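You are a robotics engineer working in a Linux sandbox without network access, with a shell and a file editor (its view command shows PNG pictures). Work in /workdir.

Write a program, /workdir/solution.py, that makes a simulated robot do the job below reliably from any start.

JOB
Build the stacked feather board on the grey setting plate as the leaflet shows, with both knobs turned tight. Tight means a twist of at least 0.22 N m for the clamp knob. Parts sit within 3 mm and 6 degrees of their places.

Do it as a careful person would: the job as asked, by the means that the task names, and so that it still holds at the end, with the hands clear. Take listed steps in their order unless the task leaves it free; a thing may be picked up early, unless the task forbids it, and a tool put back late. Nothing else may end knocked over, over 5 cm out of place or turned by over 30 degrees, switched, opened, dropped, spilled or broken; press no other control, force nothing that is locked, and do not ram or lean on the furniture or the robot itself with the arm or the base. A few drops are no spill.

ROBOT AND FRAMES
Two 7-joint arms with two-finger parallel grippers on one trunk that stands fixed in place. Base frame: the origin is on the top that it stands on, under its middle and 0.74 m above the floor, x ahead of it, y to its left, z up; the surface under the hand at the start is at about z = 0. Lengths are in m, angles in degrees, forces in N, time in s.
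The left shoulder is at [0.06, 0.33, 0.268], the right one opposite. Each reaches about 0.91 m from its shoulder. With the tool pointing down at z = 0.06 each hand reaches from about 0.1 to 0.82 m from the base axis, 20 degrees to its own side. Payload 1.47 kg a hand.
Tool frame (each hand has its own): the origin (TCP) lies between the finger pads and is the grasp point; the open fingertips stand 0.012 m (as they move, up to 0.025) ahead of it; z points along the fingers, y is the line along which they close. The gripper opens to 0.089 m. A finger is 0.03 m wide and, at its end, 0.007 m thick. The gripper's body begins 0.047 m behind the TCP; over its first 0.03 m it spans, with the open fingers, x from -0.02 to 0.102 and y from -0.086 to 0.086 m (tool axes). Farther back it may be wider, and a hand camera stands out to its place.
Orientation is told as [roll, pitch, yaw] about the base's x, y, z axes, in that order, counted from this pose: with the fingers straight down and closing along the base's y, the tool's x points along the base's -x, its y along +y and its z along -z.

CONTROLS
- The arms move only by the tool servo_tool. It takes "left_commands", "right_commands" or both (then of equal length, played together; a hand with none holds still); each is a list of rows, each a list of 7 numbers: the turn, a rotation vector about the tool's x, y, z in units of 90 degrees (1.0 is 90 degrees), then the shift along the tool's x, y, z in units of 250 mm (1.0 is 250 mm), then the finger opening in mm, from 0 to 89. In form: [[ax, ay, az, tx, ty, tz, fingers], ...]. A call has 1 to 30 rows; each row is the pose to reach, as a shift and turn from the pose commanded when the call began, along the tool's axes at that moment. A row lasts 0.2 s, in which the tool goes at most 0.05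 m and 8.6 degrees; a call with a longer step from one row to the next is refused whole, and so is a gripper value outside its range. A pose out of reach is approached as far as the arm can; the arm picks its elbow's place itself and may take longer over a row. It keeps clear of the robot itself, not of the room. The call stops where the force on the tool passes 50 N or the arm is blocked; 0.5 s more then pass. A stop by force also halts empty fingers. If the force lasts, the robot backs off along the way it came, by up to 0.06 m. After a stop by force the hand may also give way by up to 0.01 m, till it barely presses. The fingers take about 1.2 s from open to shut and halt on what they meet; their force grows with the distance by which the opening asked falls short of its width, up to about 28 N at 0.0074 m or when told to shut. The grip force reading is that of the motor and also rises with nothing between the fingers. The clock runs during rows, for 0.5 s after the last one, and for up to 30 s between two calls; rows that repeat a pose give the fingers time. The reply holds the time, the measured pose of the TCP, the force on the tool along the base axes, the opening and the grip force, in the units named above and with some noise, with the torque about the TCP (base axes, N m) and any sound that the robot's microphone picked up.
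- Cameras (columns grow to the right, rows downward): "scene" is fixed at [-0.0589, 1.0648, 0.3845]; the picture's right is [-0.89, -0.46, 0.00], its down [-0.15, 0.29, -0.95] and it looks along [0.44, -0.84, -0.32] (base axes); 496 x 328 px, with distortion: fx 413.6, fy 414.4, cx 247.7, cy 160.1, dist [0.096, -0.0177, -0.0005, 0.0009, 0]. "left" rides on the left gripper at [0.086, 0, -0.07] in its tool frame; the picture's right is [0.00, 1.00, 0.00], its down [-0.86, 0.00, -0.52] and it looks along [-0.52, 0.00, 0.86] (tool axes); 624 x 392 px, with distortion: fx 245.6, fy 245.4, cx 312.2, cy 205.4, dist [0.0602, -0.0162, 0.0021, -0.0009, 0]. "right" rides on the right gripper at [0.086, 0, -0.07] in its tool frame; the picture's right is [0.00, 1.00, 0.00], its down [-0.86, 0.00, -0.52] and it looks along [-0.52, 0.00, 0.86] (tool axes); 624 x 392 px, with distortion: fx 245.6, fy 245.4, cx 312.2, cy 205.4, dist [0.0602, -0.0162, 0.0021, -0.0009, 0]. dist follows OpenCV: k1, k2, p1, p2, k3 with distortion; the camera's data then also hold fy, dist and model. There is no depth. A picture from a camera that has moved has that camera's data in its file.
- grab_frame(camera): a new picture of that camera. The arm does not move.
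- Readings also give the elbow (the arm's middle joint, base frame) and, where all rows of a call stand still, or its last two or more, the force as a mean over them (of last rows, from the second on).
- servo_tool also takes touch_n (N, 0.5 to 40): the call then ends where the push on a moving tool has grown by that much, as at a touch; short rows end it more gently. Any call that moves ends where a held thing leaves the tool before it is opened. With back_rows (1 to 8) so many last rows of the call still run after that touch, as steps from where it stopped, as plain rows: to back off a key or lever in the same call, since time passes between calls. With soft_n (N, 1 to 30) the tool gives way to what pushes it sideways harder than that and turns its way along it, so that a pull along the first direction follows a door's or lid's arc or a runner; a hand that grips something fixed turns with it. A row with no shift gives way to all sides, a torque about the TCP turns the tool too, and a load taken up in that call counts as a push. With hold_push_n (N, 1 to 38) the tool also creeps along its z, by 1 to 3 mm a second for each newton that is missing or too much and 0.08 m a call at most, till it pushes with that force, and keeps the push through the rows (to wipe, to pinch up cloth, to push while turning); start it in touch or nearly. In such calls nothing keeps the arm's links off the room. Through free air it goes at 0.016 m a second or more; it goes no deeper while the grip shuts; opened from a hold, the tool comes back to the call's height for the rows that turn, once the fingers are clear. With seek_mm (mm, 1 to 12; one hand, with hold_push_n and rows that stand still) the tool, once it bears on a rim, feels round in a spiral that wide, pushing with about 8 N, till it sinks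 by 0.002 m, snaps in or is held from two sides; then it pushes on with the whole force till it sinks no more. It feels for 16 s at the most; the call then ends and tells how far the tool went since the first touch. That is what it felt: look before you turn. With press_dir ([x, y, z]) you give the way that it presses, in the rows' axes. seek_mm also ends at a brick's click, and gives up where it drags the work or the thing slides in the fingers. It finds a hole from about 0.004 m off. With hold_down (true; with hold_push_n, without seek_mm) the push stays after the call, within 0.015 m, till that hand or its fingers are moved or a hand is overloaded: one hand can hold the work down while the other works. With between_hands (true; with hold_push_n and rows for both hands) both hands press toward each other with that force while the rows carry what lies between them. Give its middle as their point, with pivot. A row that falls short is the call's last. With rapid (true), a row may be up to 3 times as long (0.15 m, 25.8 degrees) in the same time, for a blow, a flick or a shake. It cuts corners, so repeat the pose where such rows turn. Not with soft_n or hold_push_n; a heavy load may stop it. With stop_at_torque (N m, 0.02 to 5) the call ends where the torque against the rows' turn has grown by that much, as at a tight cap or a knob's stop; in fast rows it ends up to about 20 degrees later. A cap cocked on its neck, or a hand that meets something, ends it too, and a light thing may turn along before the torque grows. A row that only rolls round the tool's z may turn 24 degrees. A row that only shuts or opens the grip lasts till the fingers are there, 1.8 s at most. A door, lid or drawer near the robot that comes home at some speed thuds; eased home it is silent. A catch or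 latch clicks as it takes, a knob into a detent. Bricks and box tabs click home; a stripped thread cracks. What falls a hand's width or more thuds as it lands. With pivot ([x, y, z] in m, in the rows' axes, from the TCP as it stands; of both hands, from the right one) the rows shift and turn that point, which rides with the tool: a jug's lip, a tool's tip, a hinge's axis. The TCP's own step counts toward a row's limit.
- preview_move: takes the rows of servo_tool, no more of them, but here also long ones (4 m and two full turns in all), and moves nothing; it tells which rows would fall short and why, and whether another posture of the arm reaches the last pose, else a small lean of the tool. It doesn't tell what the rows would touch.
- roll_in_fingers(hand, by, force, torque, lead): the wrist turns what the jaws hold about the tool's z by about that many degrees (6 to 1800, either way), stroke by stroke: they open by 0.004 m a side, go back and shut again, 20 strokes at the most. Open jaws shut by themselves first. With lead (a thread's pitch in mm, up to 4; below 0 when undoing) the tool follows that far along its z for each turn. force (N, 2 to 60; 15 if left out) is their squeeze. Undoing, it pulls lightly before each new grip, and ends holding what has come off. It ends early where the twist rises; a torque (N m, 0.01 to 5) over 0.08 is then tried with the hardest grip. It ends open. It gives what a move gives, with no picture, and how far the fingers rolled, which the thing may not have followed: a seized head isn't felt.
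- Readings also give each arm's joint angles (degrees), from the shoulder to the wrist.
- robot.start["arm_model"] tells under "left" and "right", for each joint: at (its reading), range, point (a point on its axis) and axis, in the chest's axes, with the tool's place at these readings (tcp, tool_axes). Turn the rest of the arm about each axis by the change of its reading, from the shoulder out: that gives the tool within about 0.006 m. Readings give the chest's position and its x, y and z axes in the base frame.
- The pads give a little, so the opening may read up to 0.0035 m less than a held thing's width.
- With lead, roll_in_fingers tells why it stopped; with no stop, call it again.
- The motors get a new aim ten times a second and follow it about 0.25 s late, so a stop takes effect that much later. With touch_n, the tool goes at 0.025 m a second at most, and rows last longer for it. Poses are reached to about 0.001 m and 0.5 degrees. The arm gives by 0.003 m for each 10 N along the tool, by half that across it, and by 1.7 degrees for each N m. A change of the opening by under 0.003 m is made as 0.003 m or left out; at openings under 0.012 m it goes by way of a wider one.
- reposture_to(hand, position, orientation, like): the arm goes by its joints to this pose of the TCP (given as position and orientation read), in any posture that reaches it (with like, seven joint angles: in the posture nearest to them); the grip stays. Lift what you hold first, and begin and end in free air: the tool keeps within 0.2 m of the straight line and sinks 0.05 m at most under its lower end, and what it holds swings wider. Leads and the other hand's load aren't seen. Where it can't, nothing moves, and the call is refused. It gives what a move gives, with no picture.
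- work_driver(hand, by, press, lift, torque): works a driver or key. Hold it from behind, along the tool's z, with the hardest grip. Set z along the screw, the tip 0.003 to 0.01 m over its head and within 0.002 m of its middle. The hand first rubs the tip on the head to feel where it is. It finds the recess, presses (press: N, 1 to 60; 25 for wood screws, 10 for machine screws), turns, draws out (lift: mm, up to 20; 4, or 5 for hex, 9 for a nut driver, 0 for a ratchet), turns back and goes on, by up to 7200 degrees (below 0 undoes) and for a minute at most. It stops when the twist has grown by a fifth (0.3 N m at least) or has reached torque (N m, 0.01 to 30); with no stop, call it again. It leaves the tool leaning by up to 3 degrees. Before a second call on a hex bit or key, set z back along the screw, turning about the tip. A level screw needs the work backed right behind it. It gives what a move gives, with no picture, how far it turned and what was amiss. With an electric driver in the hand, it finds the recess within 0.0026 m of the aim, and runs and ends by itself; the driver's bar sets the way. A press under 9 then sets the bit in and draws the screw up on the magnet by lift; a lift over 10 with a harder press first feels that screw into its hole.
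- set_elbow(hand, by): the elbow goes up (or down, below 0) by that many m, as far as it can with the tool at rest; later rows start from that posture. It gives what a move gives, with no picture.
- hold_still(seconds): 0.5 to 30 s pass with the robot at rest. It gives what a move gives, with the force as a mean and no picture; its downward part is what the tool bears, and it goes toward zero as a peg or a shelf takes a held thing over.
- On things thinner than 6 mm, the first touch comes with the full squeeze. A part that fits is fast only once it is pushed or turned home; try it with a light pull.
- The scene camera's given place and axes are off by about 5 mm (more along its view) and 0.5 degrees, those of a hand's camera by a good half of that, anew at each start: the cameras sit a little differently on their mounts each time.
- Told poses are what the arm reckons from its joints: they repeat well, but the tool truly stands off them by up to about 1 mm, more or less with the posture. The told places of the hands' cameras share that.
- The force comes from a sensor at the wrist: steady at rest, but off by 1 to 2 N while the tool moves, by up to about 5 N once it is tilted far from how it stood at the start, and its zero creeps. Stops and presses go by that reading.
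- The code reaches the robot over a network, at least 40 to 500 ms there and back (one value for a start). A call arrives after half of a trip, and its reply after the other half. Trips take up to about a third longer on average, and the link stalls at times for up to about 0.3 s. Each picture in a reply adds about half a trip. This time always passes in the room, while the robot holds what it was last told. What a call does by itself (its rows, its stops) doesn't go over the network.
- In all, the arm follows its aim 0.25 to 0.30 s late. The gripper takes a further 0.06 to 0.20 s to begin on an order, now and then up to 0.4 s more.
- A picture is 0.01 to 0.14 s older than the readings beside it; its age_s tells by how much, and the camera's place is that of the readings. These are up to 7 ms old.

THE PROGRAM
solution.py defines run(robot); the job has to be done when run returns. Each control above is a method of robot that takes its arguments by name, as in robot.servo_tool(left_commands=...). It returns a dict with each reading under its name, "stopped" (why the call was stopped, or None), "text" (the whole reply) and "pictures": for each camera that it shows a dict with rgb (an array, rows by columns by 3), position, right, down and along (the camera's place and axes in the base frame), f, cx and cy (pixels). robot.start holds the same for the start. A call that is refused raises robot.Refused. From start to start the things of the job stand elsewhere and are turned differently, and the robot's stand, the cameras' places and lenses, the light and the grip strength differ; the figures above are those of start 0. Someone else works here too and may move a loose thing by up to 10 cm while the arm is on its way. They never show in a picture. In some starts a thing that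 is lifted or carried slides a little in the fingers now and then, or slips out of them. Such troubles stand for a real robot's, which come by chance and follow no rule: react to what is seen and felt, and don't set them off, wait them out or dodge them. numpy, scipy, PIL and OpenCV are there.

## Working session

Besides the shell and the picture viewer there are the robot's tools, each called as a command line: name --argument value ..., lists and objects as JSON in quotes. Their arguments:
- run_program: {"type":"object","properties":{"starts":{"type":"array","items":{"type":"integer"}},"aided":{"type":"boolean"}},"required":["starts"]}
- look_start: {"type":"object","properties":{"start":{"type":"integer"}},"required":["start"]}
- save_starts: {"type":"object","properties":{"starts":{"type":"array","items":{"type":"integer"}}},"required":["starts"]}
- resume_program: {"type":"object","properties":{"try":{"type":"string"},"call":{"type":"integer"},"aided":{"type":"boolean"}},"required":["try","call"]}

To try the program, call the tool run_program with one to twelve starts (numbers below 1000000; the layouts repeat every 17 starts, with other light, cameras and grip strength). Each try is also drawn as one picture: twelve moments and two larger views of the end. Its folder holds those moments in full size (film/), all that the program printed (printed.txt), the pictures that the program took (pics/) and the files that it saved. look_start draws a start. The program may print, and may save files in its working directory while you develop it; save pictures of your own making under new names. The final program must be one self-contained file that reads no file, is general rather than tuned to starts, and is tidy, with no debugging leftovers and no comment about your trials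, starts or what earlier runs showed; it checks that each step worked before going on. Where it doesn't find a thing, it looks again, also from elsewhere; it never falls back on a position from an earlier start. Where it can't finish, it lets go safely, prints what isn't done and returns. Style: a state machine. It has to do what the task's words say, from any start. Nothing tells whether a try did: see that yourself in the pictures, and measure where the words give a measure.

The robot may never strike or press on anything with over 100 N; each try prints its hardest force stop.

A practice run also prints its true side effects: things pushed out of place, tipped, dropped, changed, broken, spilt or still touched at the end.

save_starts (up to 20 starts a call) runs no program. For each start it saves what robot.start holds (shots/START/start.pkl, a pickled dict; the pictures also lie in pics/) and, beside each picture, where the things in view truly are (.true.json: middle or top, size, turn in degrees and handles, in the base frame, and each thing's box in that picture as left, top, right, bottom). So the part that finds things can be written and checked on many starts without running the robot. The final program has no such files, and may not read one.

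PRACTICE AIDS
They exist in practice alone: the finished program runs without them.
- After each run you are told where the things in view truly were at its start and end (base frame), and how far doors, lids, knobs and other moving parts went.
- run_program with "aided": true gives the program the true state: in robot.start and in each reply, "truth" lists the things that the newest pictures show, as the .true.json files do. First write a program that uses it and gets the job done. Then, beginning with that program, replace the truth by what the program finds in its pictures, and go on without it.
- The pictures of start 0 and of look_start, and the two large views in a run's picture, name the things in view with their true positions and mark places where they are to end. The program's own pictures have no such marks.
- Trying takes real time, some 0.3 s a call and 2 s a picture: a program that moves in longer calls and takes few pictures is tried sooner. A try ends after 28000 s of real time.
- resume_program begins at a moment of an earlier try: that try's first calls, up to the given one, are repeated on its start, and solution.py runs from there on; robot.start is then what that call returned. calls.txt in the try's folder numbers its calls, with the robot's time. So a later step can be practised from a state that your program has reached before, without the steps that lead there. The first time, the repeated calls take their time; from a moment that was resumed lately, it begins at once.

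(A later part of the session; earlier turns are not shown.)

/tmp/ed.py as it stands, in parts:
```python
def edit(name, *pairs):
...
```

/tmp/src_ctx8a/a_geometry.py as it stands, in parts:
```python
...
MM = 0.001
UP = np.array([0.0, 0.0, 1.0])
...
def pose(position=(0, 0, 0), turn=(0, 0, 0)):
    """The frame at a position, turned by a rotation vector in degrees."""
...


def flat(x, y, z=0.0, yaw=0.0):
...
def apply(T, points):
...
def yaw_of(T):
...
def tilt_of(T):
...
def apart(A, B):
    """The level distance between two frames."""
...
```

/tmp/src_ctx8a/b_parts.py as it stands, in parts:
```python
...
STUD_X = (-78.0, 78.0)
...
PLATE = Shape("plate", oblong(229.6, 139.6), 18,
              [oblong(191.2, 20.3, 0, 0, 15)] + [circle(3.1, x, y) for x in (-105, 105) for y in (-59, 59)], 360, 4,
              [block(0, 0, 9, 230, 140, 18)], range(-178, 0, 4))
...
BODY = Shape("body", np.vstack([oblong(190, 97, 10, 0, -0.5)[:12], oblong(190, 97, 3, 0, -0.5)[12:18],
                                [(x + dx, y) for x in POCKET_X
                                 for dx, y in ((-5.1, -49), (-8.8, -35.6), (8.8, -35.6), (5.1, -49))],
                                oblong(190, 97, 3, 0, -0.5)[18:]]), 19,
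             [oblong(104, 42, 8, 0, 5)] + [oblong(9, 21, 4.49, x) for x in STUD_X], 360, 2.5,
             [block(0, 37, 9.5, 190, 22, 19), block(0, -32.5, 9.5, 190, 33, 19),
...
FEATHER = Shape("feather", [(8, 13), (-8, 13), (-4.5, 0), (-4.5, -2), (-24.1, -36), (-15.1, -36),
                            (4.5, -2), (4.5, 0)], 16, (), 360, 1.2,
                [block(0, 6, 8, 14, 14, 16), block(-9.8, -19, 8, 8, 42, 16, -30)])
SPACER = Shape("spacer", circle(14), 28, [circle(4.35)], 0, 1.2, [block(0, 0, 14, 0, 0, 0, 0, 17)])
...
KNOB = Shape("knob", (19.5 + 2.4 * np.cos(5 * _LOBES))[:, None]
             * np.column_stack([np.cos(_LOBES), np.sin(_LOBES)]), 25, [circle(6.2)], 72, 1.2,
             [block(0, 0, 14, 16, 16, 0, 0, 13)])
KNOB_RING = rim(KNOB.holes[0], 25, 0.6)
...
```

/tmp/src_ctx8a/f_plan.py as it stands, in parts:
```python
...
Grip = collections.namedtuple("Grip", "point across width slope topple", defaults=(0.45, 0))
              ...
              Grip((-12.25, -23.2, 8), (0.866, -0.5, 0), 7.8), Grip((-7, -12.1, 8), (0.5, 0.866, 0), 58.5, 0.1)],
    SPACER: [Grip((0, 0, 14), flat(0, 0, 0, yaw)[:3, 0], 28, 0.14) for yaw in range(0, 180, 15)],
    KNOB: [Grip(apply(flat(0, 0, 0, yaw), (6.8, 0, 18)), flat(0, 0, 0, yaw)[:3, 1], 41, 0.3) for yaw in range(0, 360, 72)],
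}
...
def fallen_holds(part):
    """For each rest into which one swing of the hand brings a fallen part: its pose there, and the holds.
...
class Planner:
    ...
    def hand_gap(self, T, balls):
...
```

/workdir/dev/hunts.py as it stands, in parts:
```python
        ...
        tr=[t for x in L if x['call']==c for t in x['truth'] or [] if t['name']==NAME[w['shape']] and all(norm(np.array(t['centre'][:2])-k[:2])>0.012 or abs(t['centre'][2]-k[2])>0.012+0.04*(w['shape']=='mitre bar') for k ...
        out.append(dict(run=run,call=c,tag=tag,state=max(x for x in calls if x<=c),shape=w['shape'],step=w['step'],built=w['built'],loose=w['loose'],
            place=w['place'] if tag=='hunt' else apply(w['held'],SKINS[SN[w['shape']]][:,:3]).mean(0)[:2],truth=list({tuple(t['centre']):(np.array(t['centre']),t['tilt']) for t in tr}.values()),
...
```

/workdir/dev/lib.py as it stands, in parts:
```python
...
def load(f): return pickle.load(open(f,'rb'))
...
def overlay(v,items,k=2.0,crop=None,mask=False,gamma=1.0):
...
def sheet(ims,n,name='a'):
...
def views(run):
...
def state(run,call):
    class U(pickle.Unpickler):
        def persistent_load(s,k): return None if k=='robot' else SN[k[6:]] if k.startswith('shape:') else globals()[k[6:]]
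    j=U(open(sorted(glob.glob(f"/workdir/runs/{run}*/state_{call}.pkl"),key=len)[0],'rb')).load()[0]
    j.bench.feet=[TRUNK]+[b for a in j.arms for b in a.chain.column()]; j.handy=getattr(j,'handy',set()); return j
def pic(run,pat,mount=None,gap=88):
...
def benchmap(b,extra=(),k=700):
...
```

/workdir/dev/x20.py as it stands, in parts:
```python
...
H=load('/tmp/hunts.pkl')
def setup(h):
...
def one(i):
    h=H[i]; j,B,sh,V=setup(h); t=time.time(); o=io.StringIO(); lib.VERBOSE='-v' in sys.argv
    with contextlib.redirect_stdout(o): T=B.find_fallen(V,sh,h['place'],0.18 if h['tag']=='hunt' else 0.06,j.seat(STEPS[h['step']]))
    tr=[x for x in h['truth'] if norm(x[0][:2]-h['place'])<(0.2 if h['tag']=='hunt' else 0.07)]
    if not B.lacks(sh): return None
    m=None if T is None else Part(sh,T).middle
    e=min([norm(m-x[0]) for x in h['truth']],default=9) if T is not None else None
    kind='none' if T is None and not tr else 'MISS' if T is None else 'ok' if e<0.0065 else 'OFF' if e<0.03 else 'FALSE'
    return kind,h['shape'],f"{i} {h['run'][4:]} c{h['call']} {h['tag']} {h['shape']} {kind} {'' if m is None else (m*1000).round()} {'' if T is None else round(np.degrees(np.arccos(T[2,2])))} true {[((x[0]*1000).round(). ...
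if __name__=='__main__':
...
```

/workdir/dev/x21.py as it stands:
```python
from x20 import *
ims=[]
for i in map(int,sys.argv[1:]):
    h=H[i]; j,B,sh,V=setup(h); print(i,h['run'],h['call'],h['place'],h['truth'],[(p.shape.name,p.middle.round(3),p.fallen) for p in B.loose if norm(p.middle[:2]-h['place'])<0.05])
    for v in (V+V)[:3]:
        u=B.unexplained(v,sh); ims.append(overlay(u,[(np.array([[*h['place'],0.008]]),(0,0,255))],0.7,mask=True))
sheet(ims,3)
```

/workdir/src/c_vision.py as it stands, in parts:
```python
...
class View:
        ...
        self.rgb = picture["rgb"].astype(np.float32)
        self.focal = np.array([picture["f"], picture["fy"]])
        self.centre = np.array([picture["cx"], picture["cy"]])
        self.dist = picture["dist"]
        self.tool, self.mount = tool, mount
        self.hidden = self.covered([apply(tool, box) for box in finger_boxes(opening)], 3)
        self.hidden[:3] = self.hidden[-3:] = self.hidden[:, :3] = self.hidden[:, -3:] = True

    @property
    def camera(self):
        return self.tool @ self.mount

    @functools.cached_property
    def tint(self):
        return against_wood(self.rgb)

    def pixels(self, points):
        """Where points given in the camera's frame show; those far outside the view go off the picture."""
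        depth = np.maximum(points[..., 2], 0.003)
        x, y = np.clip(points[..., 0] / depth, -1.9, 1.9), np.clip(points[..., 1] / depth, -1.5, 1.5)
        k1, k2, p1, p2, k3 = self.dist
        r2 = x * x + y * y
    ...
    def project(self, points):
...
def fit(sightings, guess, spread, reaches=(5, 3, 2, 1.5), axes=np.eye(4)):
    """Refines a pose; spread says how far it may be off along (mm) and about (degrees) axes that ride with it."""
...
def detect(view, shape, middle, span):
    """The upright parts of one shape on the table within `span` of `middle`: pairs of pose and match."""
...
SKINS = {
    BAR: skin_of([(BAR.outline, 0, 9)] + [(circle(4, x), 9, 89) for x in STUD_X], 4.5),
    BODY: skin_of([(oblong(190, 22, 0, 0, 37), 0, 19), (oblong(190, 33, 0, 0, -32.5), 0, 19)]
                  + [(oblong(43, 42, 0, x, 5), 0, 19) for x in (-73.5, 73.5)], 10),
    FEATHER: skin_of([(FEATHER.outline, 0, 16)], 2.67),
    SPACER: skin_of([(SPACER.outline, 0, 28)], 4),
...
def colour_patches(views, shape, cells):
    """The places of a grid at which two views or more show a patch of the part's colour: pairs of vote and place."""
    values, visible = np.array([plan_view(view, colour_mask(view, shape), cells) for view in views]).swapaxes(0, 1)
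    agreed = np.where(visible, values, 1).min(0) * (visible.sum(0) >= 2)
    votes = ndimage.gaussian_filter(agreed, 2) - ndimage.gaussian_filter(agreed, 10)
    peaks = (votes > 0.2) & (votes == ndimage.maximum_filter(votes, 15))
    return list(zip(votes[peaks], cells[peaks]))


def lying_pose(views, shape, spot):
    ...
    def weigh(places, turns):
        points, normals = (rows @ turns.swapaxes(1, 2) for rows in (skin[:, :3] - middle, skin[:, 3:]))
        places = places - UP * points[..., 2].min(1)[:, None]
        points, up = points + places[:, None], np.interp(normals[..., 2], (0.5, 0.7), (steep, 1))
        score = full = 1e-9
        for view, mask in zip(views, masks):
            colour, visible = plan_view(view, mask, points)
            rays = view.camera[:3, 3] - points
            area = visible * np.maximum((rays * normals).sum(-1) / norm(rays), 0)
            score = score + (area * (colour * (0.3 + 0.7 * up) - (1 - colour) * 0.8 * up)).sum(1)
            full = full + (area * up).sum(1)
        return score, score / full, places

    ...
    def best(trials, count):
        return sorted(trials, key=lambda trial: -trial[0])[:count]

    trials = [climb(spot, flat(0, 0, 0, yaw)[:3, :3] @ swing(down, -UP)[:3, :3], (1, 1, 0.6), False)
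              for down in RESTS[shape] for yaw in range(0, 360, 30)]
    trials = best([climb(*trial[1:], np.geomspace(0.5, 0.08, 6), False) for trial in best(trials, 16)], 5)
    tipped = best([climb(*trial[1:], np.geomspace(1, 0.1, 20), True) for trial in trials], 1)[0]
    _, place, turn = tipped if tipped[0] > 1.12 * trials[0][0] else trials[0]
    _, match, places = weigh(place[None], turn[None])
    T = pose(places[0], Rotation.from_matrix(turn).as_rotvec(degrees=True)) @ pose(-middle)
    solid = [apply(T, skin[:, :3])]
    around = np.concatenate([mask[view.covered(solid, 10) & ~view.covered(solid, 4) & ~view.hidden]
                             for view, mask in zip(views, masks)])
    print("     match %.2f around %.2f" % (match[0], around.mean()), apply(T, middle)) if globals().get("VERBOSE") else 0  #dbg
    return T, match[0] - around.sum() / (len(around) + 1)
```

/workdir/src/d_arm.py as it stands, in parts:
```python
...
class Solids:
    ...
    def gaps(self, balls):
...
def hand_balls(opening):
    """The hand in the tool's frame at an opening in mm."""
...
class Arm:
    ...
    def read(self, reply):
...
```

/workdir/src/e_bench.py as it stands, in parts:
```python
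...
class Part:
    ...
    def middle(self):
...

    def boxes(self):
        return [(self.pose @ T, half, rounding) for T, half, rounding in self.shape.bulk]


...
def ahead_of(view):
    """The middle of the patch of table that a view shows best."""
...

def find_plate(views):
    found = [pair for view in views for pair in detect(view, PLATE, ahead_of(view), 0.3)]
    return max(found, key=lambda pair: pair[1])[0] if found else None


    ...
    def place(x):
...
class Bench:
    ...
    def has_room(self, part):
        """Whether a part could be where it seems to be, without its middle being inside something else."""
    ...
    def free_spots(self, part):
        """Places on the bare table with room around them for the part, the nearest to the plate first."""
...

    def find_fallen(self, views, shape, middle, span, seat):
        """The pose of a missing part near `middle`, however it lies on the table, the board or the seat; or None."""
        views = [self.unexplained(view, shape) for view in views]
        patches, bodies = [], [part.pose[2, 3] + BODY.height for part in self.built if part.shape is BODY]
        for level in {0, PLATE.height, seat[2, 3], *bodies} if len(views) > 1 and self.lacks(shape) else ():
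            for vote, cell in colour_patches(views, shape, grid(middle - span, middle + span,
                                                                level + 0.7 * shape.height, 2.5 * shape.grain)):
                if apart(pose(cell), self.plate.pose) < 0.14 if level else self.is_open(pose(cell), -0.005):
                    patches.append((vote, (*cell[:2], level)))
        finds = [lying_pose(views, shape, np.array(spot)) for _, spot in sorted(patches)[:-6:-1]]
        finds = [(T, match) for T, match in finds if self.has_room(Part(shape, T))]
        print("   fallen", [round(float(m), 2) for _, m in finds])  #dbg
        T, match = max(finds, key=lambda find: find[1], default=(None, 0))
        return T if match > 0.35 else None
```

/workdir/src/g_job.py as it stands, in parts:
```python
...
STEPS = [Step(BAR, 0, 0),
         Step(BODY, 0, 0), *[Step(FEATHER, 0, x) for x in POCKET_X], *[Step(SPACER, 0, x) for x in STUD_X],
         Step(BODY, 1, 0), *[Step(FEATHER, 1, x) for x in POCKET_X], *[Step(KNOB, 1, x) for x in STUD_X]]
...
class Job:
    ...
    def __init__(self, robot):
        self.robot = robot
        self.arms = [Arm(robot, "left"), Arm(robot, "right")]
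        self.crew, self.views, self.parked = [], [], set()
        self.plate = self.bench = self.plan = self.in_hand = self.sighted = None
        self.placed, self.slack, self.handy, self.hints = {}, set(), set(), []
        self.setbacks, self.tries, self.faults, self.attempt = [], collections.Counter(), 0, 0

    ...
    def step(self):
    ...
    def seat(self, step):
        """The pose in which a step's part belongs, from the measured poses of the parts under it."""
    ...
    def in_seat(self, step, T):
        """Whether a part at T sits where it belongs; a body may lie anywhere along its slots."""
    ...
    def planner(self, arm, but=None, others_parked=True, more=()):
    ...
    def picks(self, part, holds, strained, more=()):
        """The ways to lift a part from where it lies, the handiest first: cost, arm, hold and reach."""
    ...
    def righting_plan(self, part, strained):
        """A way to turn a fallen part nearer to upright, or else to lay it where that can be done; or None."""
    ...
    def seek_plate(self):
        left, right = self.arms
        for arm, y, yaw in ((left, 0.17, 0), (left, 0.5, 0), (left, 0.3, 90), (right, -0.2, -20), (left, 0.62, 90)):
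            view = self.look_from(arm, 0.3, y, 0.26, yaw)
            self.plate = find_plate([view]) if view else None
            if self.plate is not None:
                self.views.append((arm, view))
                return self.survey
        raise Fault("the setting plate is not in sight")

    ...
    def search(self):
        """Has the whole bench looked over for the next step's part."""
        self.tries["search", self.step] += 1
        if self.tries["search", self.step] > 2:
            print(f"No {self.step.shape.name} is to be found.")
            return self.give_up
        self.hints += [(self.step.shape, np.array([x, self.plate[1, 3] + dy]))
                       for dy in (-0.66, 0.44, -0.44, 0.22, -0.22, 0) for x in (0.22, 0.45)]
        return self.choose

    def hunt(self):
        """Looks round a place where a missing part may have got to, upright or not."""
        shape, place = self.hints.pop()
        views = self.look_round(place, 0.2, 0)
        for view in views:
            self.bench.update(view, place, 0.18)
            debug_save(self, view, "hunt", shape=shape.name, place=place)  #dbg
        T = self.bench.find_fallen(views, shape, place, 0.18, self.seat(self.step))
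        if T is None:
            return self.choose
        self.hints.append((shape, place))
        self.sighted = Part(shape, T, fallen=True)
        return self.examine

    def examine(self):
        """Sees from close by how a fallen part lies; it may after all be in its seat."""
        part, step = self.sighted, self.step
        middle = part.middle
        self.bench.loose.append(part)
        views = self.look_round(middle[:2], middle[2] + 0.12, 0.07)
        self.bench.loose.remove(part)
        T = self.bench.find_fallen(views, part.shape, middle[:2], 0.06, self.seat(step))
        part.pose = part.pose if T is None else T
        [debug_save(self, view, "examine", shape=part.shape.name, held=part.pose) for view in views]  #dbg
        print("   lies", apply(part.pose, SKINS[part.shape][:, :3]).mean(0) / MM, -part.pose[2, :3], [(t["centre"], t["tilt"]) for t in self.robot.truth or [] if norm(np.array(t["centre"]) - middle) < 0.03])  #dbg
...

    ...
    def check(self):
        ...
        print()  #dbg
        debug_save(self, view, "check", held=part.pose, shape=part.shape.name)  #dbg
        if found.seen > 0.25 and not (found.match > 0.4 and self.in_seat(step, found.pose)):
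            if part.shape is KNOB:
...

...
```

View /workdir/v/a.png

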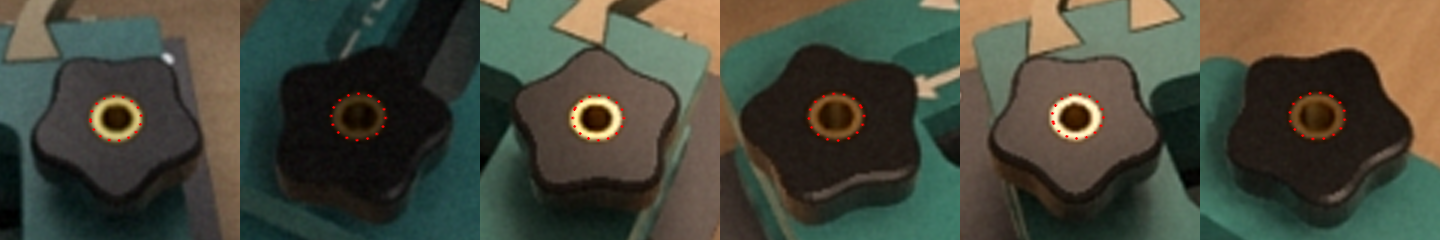

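```bash
cd /workdir/dev; cat > x22.py <<'E'
from lib import *
for d in sorted(glob.glob('/workdir/runs/03[34]_*')):
    run=d.split('/')[-1]
    for w in views(run):
        if w['tag']=='check' and w['shape']=='knob':
            v=w['view']; T=w['held']; bar=w['built'][0][1]; x=min(STUD_X,key=lambda x:apart(bar@flat(x*MM,0),T)); S=bar@flat(x*MM,0,0.075)
            out=[]
            for r in ((5,3,2,1.5),(3,2,1.5),(2,2,1.5)):
                f=fit([(v,KNOB_RING)],S,(2,2,0,0,0,0),r); out.append('%.2f %.1f'%(f.match,apart(f.pose,S)/MM))
            f=max((fit([(v,KNOB.edges)],S@flat(0,0,0,y),(2,2,0,0,0,8)) for y in range(0,72,18)),key=lambda f:f.match); out.append('%.2f %.1f'%(f.match,apart(f.pose,S)/MM))
            print(run,w['call'],out)
E
python x22.py; grep -h "  z " ../runs/03[34]_*/log.txt | sed 's/.*  z//' | tr '\n' ' '
```

```text
033_start17 572 ['1.00 1.0', '1.00 1.0', '1.00 1.0', '0.69 0.9']
033_start17 645 ['0.43 0.9', '0.35 0.9', '0.45 0.8', '0.58 1.0']
033_start18 597 ['0.51 0.2', '0.40 0.7', '0.38 0.7', '0.72 0.8']
033_start18 692 ['0.55 1.0', '0.51 0.6', '0.57 0.4', '0.59 1.0']
033_start21 828 ['0.88 1.0', '0.80 1.2', '0.85 1.0', '0.55 1.4']
033_start21 904 ['0.65 0.4', '0.91 0.4', '0.86 0.2', '0.67 1.1']
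033_start22 664 ['0.42 1.3', '0.57 1.1', '0.60 0.4', '0.68 1.1']
033_start22 739 ['0.48 1.0', '0.52 0.6', '0.51 0.6', '0.67 0.3']
033_start24 554 ['0.62 0.2', '0.32 0.4', '0.52 0.4', '0.58 0.3']
033_start24 652 ['0.63 0.8', '0.60 0.2', '0.63 0.3', '0.57 0.8']
033_start3 560 ['0.77 0.9', '0.72 1.0', '0.62 0.9', '0.84 0.6']
033_start3 632 ['0.66 0.8', '0.57 1.0', '0.85 0.3', '0.69 0.6']
033_start6 619 ['0.72 0.6', '0.72 0.8', '0.57 0.6', '0.70 0.4']
033_start6 692 ['0.80 0.6', '0.77 0.6', '0.80 0.6', '0.64 1.0']
033_start9 595 ['0.63 0.5', '0.66 0.4', '0.68 0.6', '0.68 0.4']
033_start9 671 ['0.58 0.9', '0.86 1.1', '0.54 0.8', '0.69 0.7']
034_start1 960 ['0.31 1.0', '0.40 0.6', '0.29 0.7', '0.67 1.1']
034_start1 982 ['0.98 1.1', '0.89 0.9', '0.88 0.9', '0.62 0.1']
034_start10 1096 ['0.40 0.3', '0.55 0.7', '0.49 0.3', '0.50 0.5']
034_start10 1115 ['1.00 0.4', '0.98 0.8', '0.86 0.6', '0.76 0.6']
034_start10 1215 ['0.40 1.2', '0.18 0.7', '0.42 0.5', '0.66 0.4']
034_start10 1235 ['0.92 0.1', '0.98 0.1', '0.98 0.1', '0.68 0.5']
034_start14 608 ['0.52 0.2', '0.49 0.1', '0.40 0.2', '0.72 0.3']
034_start14 681 ['0.48 0.8', '0.68 0.9', '0.60 0.9', '0.53 1.0']
 84.4  83.2  84.4  84.0  82.9  83.1  83.9  83.7  83.5  83.3  84.0  83.5  83.8  83.7  83.5  84.4  83.5  84.3  82.7  84.2  83.2  83.9  82.9  83.4 
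```

```bash
cd /workdir; cp -r src /tmp/src_ctx9a; cat > /tmp/e.py <<'E'
exec(open('/workdir/dev/ed.py').read())
edit('c_vision.py',
'''    peaks = (votes > 0.2) & (votes''','''    peaks = (votes > 0.13) & (votes''',
'''    _, match, places = weigh(place[None], turn[None])
''','''    if shape is SPACER:
        axis = turn[:, 2] * np.copysign(1, turn[2, 2])
        turn = (flat(0, 0, 0, np.degrees(np.arctan2(axis[1], axis[0])))
                @ pose(turn=(0, np.degrees(np.arccos(min(axis[2], 1))), 0)))[:3, :3]
    _, match, places = weigh(place[None], turn[None])
''')
edit('e_bench.py',
'''    def find_fallen(self, views, shape, middle, span, seat):
        """The pose of a missing part near `middle`, however it lies on the table, the board or the seat; or None."""
''','''    def find_fallen(self, views, shape, middle, span, seat, likely=()):
        """The pose of a missing part near `middle`, however it lies on the table, the board or the seat; or None.

        `likely` are places where it is looked for in any case."""
''',
'''        patches, bodies = [], [part''','''        patches, bodies = [(1, tuple(spot)) for spot in likely if views], [part''',
'''        return T if match > 0.35 else None''','''        return T if match > (0.5 if shape is SPACER else 0.35) else None''')
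edit('f_plan.py',
'''    SPACER: [Grip((0, 0, 14), flat(0, 0, 0, yaw)[:3, 0], 28, 0.14) for yaw in range(0, 180, 15)],
''','''    SPACER: [Grip((0, 0, 14), UP, 28), Grip((-9, 0, 14), UP, 28),
             *[Grip((0, 0, 14), flat(0, 0, 0, yaw)[:3, 0], 28, 0.14) for yaw in range(0, 180, 15)]],
''')
edit('g_job.py',
'''        T = self.bench.find_fallen(views, part.shape, middle[:2], 0.06, self.seat(step))
''','''        T = self.bench.find_fallen(views, part.shape, middle[:2], 0.06, self.seat(step), [(*middle[:2], part.floor)])
''',
'''not (found.match > 0.4 and self.in_seat(step, found.pose)):''','''not (found.match > (0.2 if part.shape is KNOB else 0.4) and self.in_seat(step, found.pose)):''')
edit('e_bench.py','''    def boxes(self):
        return [(self.pose''','''    @property
    def floor(self):
        return apply(self.pose, SKINS[self.shape][:, :3])[:, 2].min()

    def boxes(self):
        return [(self.pose''')
E
python /tmp/e.py; cd dev; python - <<'E'
s=open('hunts.py').read()
s=s.replace("out.append(dict(run=run,","out.append(dict(held=w.get('held'),run=run,")
open('hunts.py','w').write(s)
s=open('x20.py').read()
s=s.replace("j.seat(STEPS[h['step']]))","j.seat(STEPS[h['step']]),[(*h['place'],Part(sh,h['held']).floor)] if h['tag']=='examine' else ())")
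s=s.replace("    return kind,h['shape'],f","    pickle.dump(T,open(f'/tmp/T_{i}.pkl','wb')) if kind in('ok','OFF') else 0\n    return kind,h['shape'],f")
open('x20.py','w').write(s)
E
rm -f /tmp/T_*; python hunts.py; time OMP_NUM_THREADS=1 python x20.py all 2>&1 | cut -c1-170 | tail -60
```

```text
Counter({('feather', 'hunt'): 72, ('spacer', 'hunt'): 36, ('feather', 'examine'): 34, ('spacer', 'examine'): 19, ('knob', 'hunt'): 6, ('mitre bar', 'hunt'): 4, ('knob', 'examine'): 3, ('body', 'hunt'): 1, ('body', 'examine'): 1})
38 start0 c706 examine spacer FALSE [571.  44.  14.] 0 true [] fallen [1.0] t1
42 start0 c731 hunt spacer OFF [385. 305.  74.] 87 true [] fallen [0.53, 0.4, 0.6] t2
53 start1 c721 examine feather MISS   true [([342.0, 109.0, 8.0], 180)] fallen [0.28] t1
57 start1 c868 hunt knob FALSE [612.  83.  10.] 180 true [] fallen [0.58, 0.57] t2
60 start1 c1003 hunt knob FALSE [613.  82.  10.] 180 true [] fallen [0.53, -0.22, -0.22, -0.33] t3
61 start1 c1007 examine knob FALSE [612.  84.  10.] 180 true [] fallen [0.26, 0.49, 0.47] t2
62 start1 c1018 hunt knob FALSE [612.  82.  10.] 180 true [] fallen [0.57] t1
63 start1 c1042 examine knob FALSE [611.  83.  10.] 180 true [] fallen [0.51, 0.51, 0.49] t2
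75 start10 c814 examine feather MISS   true [([255.0, 744.0, 8.0], 90)] fallen [0.33, 0.33] t3
77 start10 c992 hunt knob OFF [445. 833.  10.] 180 true [] fallen [0.75] t1
91 start11 c512 examine spacer FALSE [587.  45.  14.] 0 true [] fallen [1.0] t1
101 start12 c430 hunt spacer OFF [308. 238.  32.] 90 true [] fallen [0.64, 0.65, 0.31] t2
102 start12 c437 examine spacer FALSE [558. 262.  39.] 0 true [] fallen [1.0] t1
104 start12 c504 examine spacer FALSE [550. 418.  19.] 28 true [] fallen [0.94] t1
121 start16 c170 hunt feather OFF [169. 163.   6.] 90 true [([156.0, 169.0, 6.0], 90)] fallen [0.53] t1
129 start16 c702 hunt feather MISS   true [([359.0, 314.0, 36.0], 87)] fallen [] t0
130 start16 c821 hunt feather MISS   true [([359.0, 314.0, 36.0], 87)] fallen [] t0
131 start16 c829 hunt feather MISS   true [([359.0, 314.0, 36.0], 87)] fallen [0.06] t1
132 start16 c835 hunt feather MISS   true [([359.0, 314.0, 36.0], 87)] fallen [] t0
133 start16 c843 hunt feather MISS   true [([359.0, 314.0, 36.0], 87)] fallen [0.09] t1
136 start3 c573 hunt spacer FALSE [496. 257.  94.] 23 true [([351.0, 248.0, 56.0], 2)] fallen [0.7, 0.74, 0.43, 1.0] t3
143 start4 c397 hunt spacer FALSE [371. 138.  29.] 63 true [] fallen [0.48, 0.53, -0.8, 0.53] t2
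148 start5 c133 examine feather MISS   true [([419.0, 442.0, 8.0], 180)] fallen [0.34] t1
155 start5 c395 hunt feather OFF [258. 189.   6.] 90 true [([242.0, 189.0, 6.0], 90)] fallen [0.52] t1
171 start7 c345 hunt spacer MISS   true [([268.0, 113.0, 42.0], 100)] fallen [0.47, 0.13, 0.06, 0.29, 0.3] t3
174 start7 c364 hunt spacer MISS   true [([268.0, 113.0, 42.0], 100)] fallen [0.46, 0.18, 0.06, 0.29] t3
Counter({('ok', 'feather'): 76, ('none', 'spacer'): 28, ('ok', 'spacer'): 17, ('MISS', 'feather'): 8, ('FALSE', 'spacer'): 6, ('FALSE', 'knob'): 5, ('none', 'feather'): 4
real	2m23.994s
user	4m32.424s
sys	0m9.314s
```

```bash
cd /workdir/dev; python x21.py 57 63; python - <<'E'
from x20 import *
h=H[57]; j,B,sh,V=setup(h)
print(Solids(B.fixtures).gaps(np.array([[0.611,0.082,0.01,0]])), [ (b[0][:3,3],b[1],yaw_of(b[0])) for b in B.fixtures])
for v in V: print([(T[:2,3],m) for T,m in detect(v,KNOB,h['place'],0.18)])
cv2.imwrite('/workdir/v/b.png',benchmap(B,[(0.611,0.082)]))
E
```

```text
57 034_start1 868 [0.628 0.034] [] []
63 034_start1 1042 [0.61  0.113] [] []
[0.018] [(array([0.335, 0.271, 0.009]), array([0.115, 0.07 , 0.009]), np.float64(-90.03058547594995)), (array([1.24, 0.  , 0.  ]), array([0.5, 2. , 1. ]), np.float64(0.0)), (array([0.623, 0.315, 0.133]), array([0.21 , 0.155, 0.   ]), np.float64(-90.0)), (array([0.68 , 0.315, 0.045]), array([0.21 , 0.058, 0.045]), np.float64(-90.0)), (array([ 0.348, -0.545,  0.   ]), array([0.037, 0.03 , 0.13 ]), np.float64(0.0)), (array([ 0.345, -0.48 ,  0.   ]), array([0.04, 0.03, 0.13]), np.float64(0.0)), (array([ 0.345, -0.407,  0.   ]), array([0.035, 0.043, 0.13 ]), np.float64(0.0)), (array([ 0.608, -0.327,  0.   ]), array([0.068, 0.028, 0.27 ]), np.float64(0.0)), (array([ 0.618, -0.285,  0.   ]), array([0.077, 0.015, 0.27 ]),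 np.float64(0.0)), (array([ 0.625, -0.255,  0.   ]), array([0.085, 0.015, 0.27 ]), np.float64(0.0))]
[]
[]
[]
```

View /workdir/v/a.png

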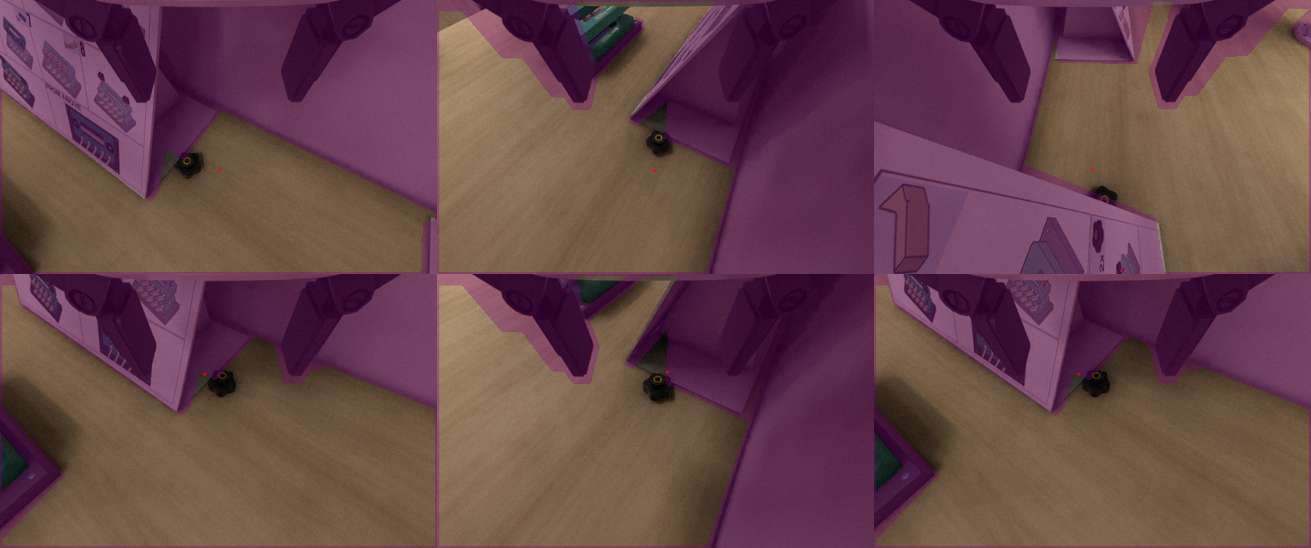

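```bash
cd /workdir; cat > /tmp/e.py <<'E'
exec(open('/workdir/dev/ed.py').read())
edit('c_vision.py',
'''        score = full = 1e-9
''','''        score = full = 0
''',
'''        return score, score / full, places''','''        return score, score / np.maximum(full, 0.12 * len(skin)), places''')
edit('e_bench.py',
'''        """The pose of a missing part near `middle`, however it lies on the table, the board or the seat; or None.

        `likely` are places where it is looked for in any case."""
''','''        """How a missing part may lie near `middle`, on the table, the board or the seat: pairs of pose and match.

        `likely` are places where it is looked for in any case."""
''',
('''        finds = [(T, match) for T, match in finds if self.has_room''','''else None'''),
'''        print("   fallen", [round(float(m), 2) for _, m in finds])  #dbg
        return [(T, match) for T, match in finds if self.has_room(Part(shape, T))]''')
edit('g_job.py',
'''        T = self.bench.find_fallen(views, shape, place, 0.18, self.seat(self.step))
        if T is None:
            return self.choose
        self.hints.append((shape, place))
''','''        finds = self.bench.find_fallen(views, shape, place, 0.18, self.seat(self.step))
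        T = best_of([(T, match - 0.15 * sum(apart(T, other) < 0.015 for other in self.sightings))
                     for T, match in finds], 0.35)
        if T is None:
            return self.choose
        self.hints.append((shape, place))
        self.sightings.append(T)
''',
'''        """Looks round a place where a missing part may have got to, upright or not."""''',
'''        """Looks round a place where a missing part may have got to; what was sighted before in vain counts less."""''',
'''        T = self.bench.find_fallen(views, part.shape, middle[:2], 0.06, self.seat(step), [(*middle[:2], part.floor)])
        part.pose = part.pose if T is None else T
''','''        T = best_of(self.bench.find_fallen(views, part.shape, middle[:2], 0.06, self.seat(step),
                                           [(*middle[:2], part.floor)]), 0.2)
        part.pose = part.pose if T is None else T
''',
'''        self.hints += [(self.step.shape, np.array''','''        self.sightings = []
        self.hints += [(self.step.shape, np.array''',
'''        self.placed, self.slack, self.handy, self.hints = {}, set(), set(), []''',
'''        self.placed, self.slack, self.handy, self.hints, self.sightings = {}, set(), set(), [], []''')
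edit('e_bench.py',
'''def find_plate(views):
    found = [pair for view in views for pair in detect(view, PLATE, ahead_of(view), 0.3)]
    return max(found, key=lambda pair: pair[1])[0] if found else None
''','''def best_of(finds, least):
    """Of pairs of pose and match, the pose that matches best, or None where none matches well enough."""
    return max([(None, least), *finds], key=lambda find: find[1])[0]
''')
edit('g_job.py','''            self.plate = find_plate([view]) if view else None''','''            self.plate = best_of(detect(view, PLATE, ahead_of(view), 0.3), 0) if view else None''')
E
python /tmp/e.py; tail -22 src/e_bench.py; grep -n find_plate dev/*.py | head; cd dev; python - <<'E'
s=open('x20.py').read()
s=s.replace("T=B.find_fallen(","T=best_of(B.find_fallen(").replace("if h['tag']=='examine' else ())","if h['tag']=='examine' else ()),0.2 if h['tag']=='examine' else 0.35)")
open('x20.py','w').write(s)
s=open('lib.py').read()
s=s.replace("j.handy=getattr(j,'handy',set());","j.handy=getattr(j,'handy',set()); j.sightings=[];")
s+="def find_plate(views): return best_of([p for v in views for p in detect(v,PLATE,ahead_of(v),0.3)],0)\n"
open('lib.py','w').write(s)
E
cat > x23.py <<'E'
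from x20 import *
import os
def plan(i):
    h=H[i]; j,B,sh,V=setup(h); T=load(f'/tmp/T_{i}.pkl'); q=Part(sh,T,True); B.loose.append(q); j.setbacks=[]
    j.placed={st:p for st,p in zip(STEPS,B.built)}
    t=time.time(); p=j.righting_plan(q,False) or j.righting_plan(q,True)
    return f"{i} {h['run'][4:]} c{h['call']} {h['tag']} {sh.name} mid {(q.middle*1000).round()} floor {q.floor*1000:.0f} down {(-T[2,:3]).round(2)} "+(f"w{p.hold.width} lean {tilt_of(p.pick.goal):.0f} gap {p.pick.gap*1000:.0f} -> {(-p.target[2,:3]).round(1)}" if p else 'NO PLAN')+f" t{time.time()-t:.0f}"
if __name__=='__main__':
    sel=[int(a) for a in sys.argv[1:] if a.isdigit()] or [i for i,h in enumerate(H) if os.path.exists(f'/tmp/T_{i}.pkl') and (h['shape']!='feather' or Part(FEATHER,load(f'/tmp/T_{i}.pkl')).floor>0.004)]
    with Pool(2) as p: print('\n'.join(p.map(plan,sel,1)))
E
rm -f /tmp/T_*; OMP_NUM_THREADS=1 python x20.py all 2>&1 | cut -c1-170 | grep -v knob | tail -60; OMP_NUM_THREADS=1 python x23.py
```

```text
        """The view less the known things that could be taken for a part of this shape."""
        alike = {shape, *{KNOB: [PLATE], BAR: [PLATE, SPACER]}.get(shape, [])}
        pixels = view.showing(Solids(self.fixtures[1:] + self.feet)) & (shape not in (FEATHER, BODY))
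        for part in sorted([self.plate] + self.loose + self.built, key=lambda part: part.pose[2, 3]):
            if part.shape in alike or part.shape is BODY:
                pixels[view.covered(map(corners_of, part.boxes()), 3 * (part.shape in alike))] = part.shape in alike
        return view.without(pixels)

    def find_fallen(self, views, shape, middle, span, seat, likely=()):
        """How a missing part may lie near `middle`, on the table, the board or the seat: pairs of pose and match.

        `likely` are places where it is looked for in any case."""
        views = [self.unexplained(view, shape) for view in views]
        patches, bodies = [(1, tuple(spot)) for spot in likely if views], [part.pose[2, 3] + BODY.height for part in self.built if part.shape is BODY]
        for level in {0, PLATE.height, seat[2, 3], *bodies} if len(views) > 1 and self.lacks(shape) else ():
            for vote, cell in colour_patches(views, shape, grid(middle - span, middle + span,
                                                                level + 0.7 * shape.height, 2.5 * shape.grain)):
                if apart(pose(cell), self.plate.pose) < 0.14 if level else self.is_open(pose(cell), -0.005):
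                    patches.append((vote, (*cell[:2], level)))
        finds = [lying_pose(views, shape, np.array(spot)) for _, spot in sorted(patches)[:-6:-1]]
        print("   fallen", [round(float(m), 2) for _, m in finds])  #dbg
        return [(T, match) for T, match in finds if self.has_room(Part(shape, T))]else None
dev/bundle.py:20:    d,arms,truth=survey(s); plate=find_plate([w['view'] for w in d['views'][:3]]); res=[]
dev/testbench.py:5:    plate=find_plate([w['view'] for w in d['views'][:3]])
Traceback (most recent call last):
  File "/workdir/dev/x20.py", line 1, in <module>
    from lib import *
  File "/workdir/dev/lib.py", line 2, in <module>
    exec(''.join(open(f).read() for f in sorted(glob.glob('/workdir/src/[a-z]_*.py'))))
    ~~~~^^^^^^^^^^^^^^^^^^^^^^^^^^^^^^^^^^^^^^^^^^^^^^^^^^^^^^^^^^^^^^^^^^^^^^^^^^^^^^^
  File "<string>", line 979
    return [(T, match) for T, match in finds if self.has_room(Part(shape, T))]else None
                                                                              ^^^^
SyntaxError: invalid syntaxTraceback (most recent call last):
  File "/workdir/dev/x23.py", line 1, in <module>
    from x20 import *
  File "/workdir/dev/x20.py", line 1, in <module>
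    from lib import *
  File "/workdir/dev/lib.py", line 2, in <module>
    exec(''.join(open(f).read() for f in sorted(glob.glob('/workdir/src/[a-z]_*.py'))))
    ~~~~^^^^^^^^^^^^^^^^^^^^^^^^^^^^^^^^^^^^^^^^^^^^^^^^^^^^^^^^^^^^^^^^^^^^^^^^^^^^^^^
  File "<string>", line 979
    return [(T, match) for T, match in finds if self.has_room(Part(shape, T))]else None
                                                                              ^^^^
SyntaxError: invalid syntax
```

```bash
cd /workdir; cat dev/ed.py; cat > /tmp/e.py <<'E'
exec(open('/workdir/dev/ed.py').read())
edit('e_bench.py','''Part(shape, T))]else None''','''Part(shape, T))]''',
'''        patches, bodies = [(1, tuple(spot)) for spot in likely if views], [part.pose[2, 3] + BODY.height for part in self.built if part.shape is BODY]
''','''        patches = [(1, spot) for spot in likely if views]
        bodies = [part.pose[2, 3] + BODY.height for part in self.built if part.shape is BODY]
''')
E
python /tmp/e.py; cd dev; OMP_NUM_THREADS=1 python x20.py all 2>&1 | cut -c1-170 | grep -v knob | tail -60; OMP_NUM_THREADS=1 python x23.py
```

```text
def edit(name, *pairs):
    p='/workdir/src/'+name; s=open(p).read()
    for a,b in zip(pairs[::2],pairs[1::2]):
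        if isinstance(a,tuple):
            assert s.count(a[0])==1,(name,a[0],s.count(a[0])); i=s.index(a[0]); j=s.index(a[1],i) if a[1] else len(s); s=s[:i]+b+s[j:]
        else:
            assert s.count(a)==1,(name,a,s.count(a)); s=s.replace(a,b)
    open(p,'w').write(s)
37 start0 c699 hunt spacer FALSE [366. 196.  26.] 64 true [] fallen [0.29, 0.37, -0.28] t2
42 start0 c731 hunt spacer FALSE [370. 217.  28.] 29 true [] fallen [0.47, 0.32, 0.19] t2
101 start12 c430 hunt spacer OFF [308. 238.  32.] 90 true [] fallen [0.64, 0.65, 0.31] t2
121 start16 c170 hunt feather OFF [169. 163.   6.] 90 true [([156.0, 169.0, 6.0], 90)] fallen [0.53] t1
129 start16 c702 hunt feather MISS   true [([359.0, 314.0, 36.0], 87)] fallen [] t0
130 start16 c821 hunt feather MISS   true [([359.0, 314.0, 36.0], 87)] fallen [] t0
131 start16 c829 hunt feather MISS   true [([359.0, 314.0, 36.0], 87)] fallen [0.06] t1
132 start16 c835 hunt feather MISS   true [([359.0, 314.0, 36.0], 87)] fallen [] t0
133 start16 c843 hunt feather MISS   true [([359.0, 314.0, 36.0], 87)] fallen [0.09] t1
143 start4 c397 hunt spacer FALSE [371. 138.  29.] 63 true [] fallen [0.48, 0.53, -0.22, 0.53] t2
155 start5 c395 hunt feather OFF [258. 189.   6.] 90 true [([242.0, 189.0, 6.0], 90)] fallen [0.52] t1
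165 start5 c607 hunt spacer OFF [367. 465.  35.] 16 true [] fallen [0.46, 0.4, 0.45, 0.46, -0.71] t3
0 start13 c429 hunt feather mid [239. 248.  79.] floor 60 down [ 0.01 -0.49 -0.87] w7.8 lean 15 gap 5 -> [-0. -0. -1.] t0
1 start13 c435 examine feather mid [239. 251.  80.] floor 63 down [ 0.23 -0.48 -0.85] w7.8 lean 15 gap 6 -> [-0. -0. -1.] t0
2 start2 c49 hunt feather mid [447. 337.  15.] floor 9 down [ 0.87 -0.5   0.  ] w16 lean 0 gap 8 -> [ 0.9 -0.5 -0. ] t0
11 start21 c596 hunt feather mid [316. -16.  16.] floor 6 down [ 0.98 -0.2  -0.03] w16 lean 0 gap 8 -> [ 0.9 -0.5 -0. ] t0
35 start0 c336 hunt spacer mid [377. 296.  49.] floor 35 down [ 0.03  0.   -1.  ] w28 lean 15 gap 3 -> [-0. -0. -1.] t0
40 start0 c718 hunt spacer mid [377. 294.  51.] floor 37 down [ 0. -0. -1.] w28 lean 0 gap 3 -> [-0. -0. -1.] t0
77 start10 c992 hunt knob mid [445. 833.  10.] floor -0 down [ 0. -0.  1.] w41 lean 40 gap 18 -> [ 0.8  0.6 -0. ] t0
78 start10 c998 examine knob mid [440. 828.  15.] floor 0 down [-0. -0. -1.] w41 lean 0 gap 42 -> [-0. -0. -1.] t0
90 start11 c505 hunt spacer mid [377.   8.  50.] floor 35 down [ 0.03  0.   -1.  ] w28 lean 15 gap 5 -> [-0. -0. -1.] t0
95 start11 c542 hunt spacer mid [377.   9.  51.] floor 37 down [-0. -0. -1.] w28 lean 0 gap 3 -> [-0. -0. -1.] t0
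99 start12 c403 hunt spacer mid [308. 244.  29.] floor 14 down [ 0.99 -0.   -0.11] NO PLAN t1
101 start12 c430 hunt spacer mid [308. 238.  32.] floor 18 down [ 1. -0. -0.] w28 lean 15 gap 6 -> [ 1. -0. -0.] t0
106 start12 c516 hunt spacer mid [307. 242.  30.] floor 14 down [ 0.99 -0.   -0.14] w28 lean 28 gap 5 -> [ 1. -0. -0.] t1
108 start12 c529 hunt spacer mid [307. 245.  27.] floor 11 down [ 0.21 -0.   -0.98] NO PLAN t1
113 start15 c434 hunt spacer mid [528. 241.  14.] floor -0 down [1. 0. 0.] w28 lean 0 gap 10 -> [ 1. -0. -0.] t0
114 start15 c441 examine spacer mid [530. 241.  14.] floor -0 down [ 1. -0. -0.] w28 lean 0 gap 8 -> [ 1. -0. -0.] t0
115 start15 c491 hunt spacer mid [531. 241.  14.] floor -0 down [ 1. -0. -0.] w28 lean 15 gap 11 -> [ 1. -0. -0.] t0
120 start15 c540 hunt spacer mid [530. 241.  14.] floor -0 down [ 1. -0. -0.] w28 lean 0 gap 9 -> [ 1. -0. -0.] t0
134 start3 c86 hunt body mid [430. 232.  28.] floor 18 down [-0. -0. -1.] NO PLAN t0
135 start3 c92 examine body mid [434. 232.  28.] floor 18 down [-0. -0. -1.] NO PLAN t0
136 start3 c573 hunt spacer mid [350. 249.  55.] floor 41 down [ 0.05  0.   -1.  ] w28 lean 0 gap 8 -> [-0. -0. -1.] t0
138 start4 c332 hunt spacer mid [351. 100.  29.] floor 14 down [ 1.   -0.   -0.08] w28 lean 28 gap 4 -> [ 1. -0. -0.] t0
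139 start4 c365 hunt spacer mid [351. 102.  32.] floor 18 down [1. 0. 0.] w28 lean 28 gap 6 -> [ 1. -0. -0.] t0
145 start5 c100 hunt feather mid [417. 446.  15.] floor 5 down [ 0.97 -0.23 -0.09] NO PLAN t1
146 start5 c106 examine feather mid [416. 449.  17.] floor 6 down [-0.92  0.28 -0.27] NO PLAN t1
159 start5 c535 hunt spacer mid [357. 465.  29.] floor 15 down [ 1.   -0.   -0.04] w28 lean 0 gap 5 -> [ 1. -0. -0.] t0
160 start5 c566 hunt spacer mid [357. 465.  32.] floor 18 down [ 1. -0. -0.] w28 lean 15 gap 4 -> [ 1. -0. -0.] t0
164 start5 c593 hunt spacer mid [362. 467.  29.] floor 12 down [ 0.26  0.   -0.97] w28 lean 40 gap 7 -> [-0. -0. -1.] t0
165 start5 c607 hunt spacer mid [367. 465.  35.] floor 19 down [ 0.27 -0.   -0.96] w28 lean 40 gap 4 -> [-0. -0. -1.] t0
166 start7 c155 hunt feather mid [362.  71.  33.] floor 24 down [-0.93  0.34  0.13] NO PLAN t1
167 start7 c161 examine feather mid [360.  73.  34.] floor 19 down [-0.    0.37  0.93] NO PLAN t0
168 start7 c297 hunt spacer mid [266. 112.  39.] floor 24 down [ 0.99 -0.   -0.14] w28 lean 0 gap 10 -> [ 1. -0. -0.] t0
169 start7 c303 examine spacer mid [268. 112.  40.] floor 24 down [ 0.97  0.   -0.23] w28 lean 40 gap 4 -> [-0. -0. -1.] t0
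170 start7 c339 hunt spacer mid [267. 111.  39.] floor 24 down [ 0.98  0.   -0.2 ] w28 lean 15 gap 12 -> [ 1. -0. -0.] t0
171 start7 c345 hunt spacer mid [266. 111.  40.] floor 25 down [ 0.98 -0.   -0.18] w28 lean 40 gap 4 -> [-0. -0. -1.] t0
174 start7 c364 hunt spacer mid [264. 111.  40.] floor 24 down [ 0.99 -0.   -0.17] w28 lean 0 gap 10 -> [ 1. -0. -0.] t0
```

```bash
cd /workdir/dev; cat > x24.py <<'E'
from x20 import *
for i in map(int,sys.argv[1:]):
    h=H[i]; j,B,sh,V=setup(h); T=load(f'/tmp/T_{i}.pkl'); q=Part(sh,T,True); B.loose.append(q); j.setbacks=[]
    print(i,h['truth'],'plate',j.plate[:2,3],'yaw',yaw_of(T),'spots',len(B.free_spots(q)))
    for lying,holds in fallen_holds(q):
        pl=j.planner(j.crew[0],q)
        gaps=[pl.hand_gap(T@x.frame,hand_balls(x.opening)) for x in holds]
        print('  rest',(-lying[2,:3]).round(1),len(holds),'best gap %.1f'%(max(gaps)*1000),'picks',len(list(j.picks(q,holds,True))))
E
python x24.py 135 146 167 99; cat > x25.py <<'E'
from x20 import *
ims=[]
for i in map(int,sys.argv[1:]):
    h=H[i]; j,B,sh,V=setup(h); T=load(f'/tmp/T_{i}.pkl')
    for v in (V+V)[:3]:
        P=apply(T,SKINS[sh][:,:3]); c=v.project(P.mean(0)).astype(int); r=150 if sh is BODY else 60; c=np.clip(c,r,(624-r,392-r))
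        ims.append(overlay(v,[(P[::3],(0,0,255))],180/r,(c[0]-r,c[1]-r,c[0]+r,c[1]+r),gamma=0.8))
sheet(ims,3)
E
python x25.py 135 146 167
```

```text
135 [(array([0.43 , 0.232, 0.023]), 11)] plate [0.335 0.17 ] yaw -78.1667970443593 spots 0
  rest [-0. -0. -1.] 144 best gap 46.8 picks 194
146 [(array([0.415, 0.45 , 0.016]), 110)] plate [0.335 0.47 ] yaw 63.26897609270922 spots 158
  rest [ 0.9 -0.5 -0. ] 22 best gap -5.5 picks 0
  rest [-1.   0.3 -0. ] 142 best gap -2.0 picks 0
  rest [-0.  1. -0.] 120 best gap -2.0 picks 0
167 [(array([0.361, 0.073, 0.037]), 73)] plate [0.335 0.12 ] yaw -150.06144289021677 spots 177
  rest [-0.  1. -0.] 22 best gap 0.9 picks 0
  rest [-0. -0.  1.] 41 best gap 0.9 picks 0
99 [(array([0.311, 0.244, 0.031]), 90)] plate [0.285 0.22 ] yaw 177.08726104361696 spots 472
  rest [-0. -0. -1.] 14 best gap 1.4 picks 0
  rest [-0. -0.  1.] 8 best gap 1.4 picks 0
  rest [ 1. -0. -0.] 152 best gap 1.4 picks 0
```

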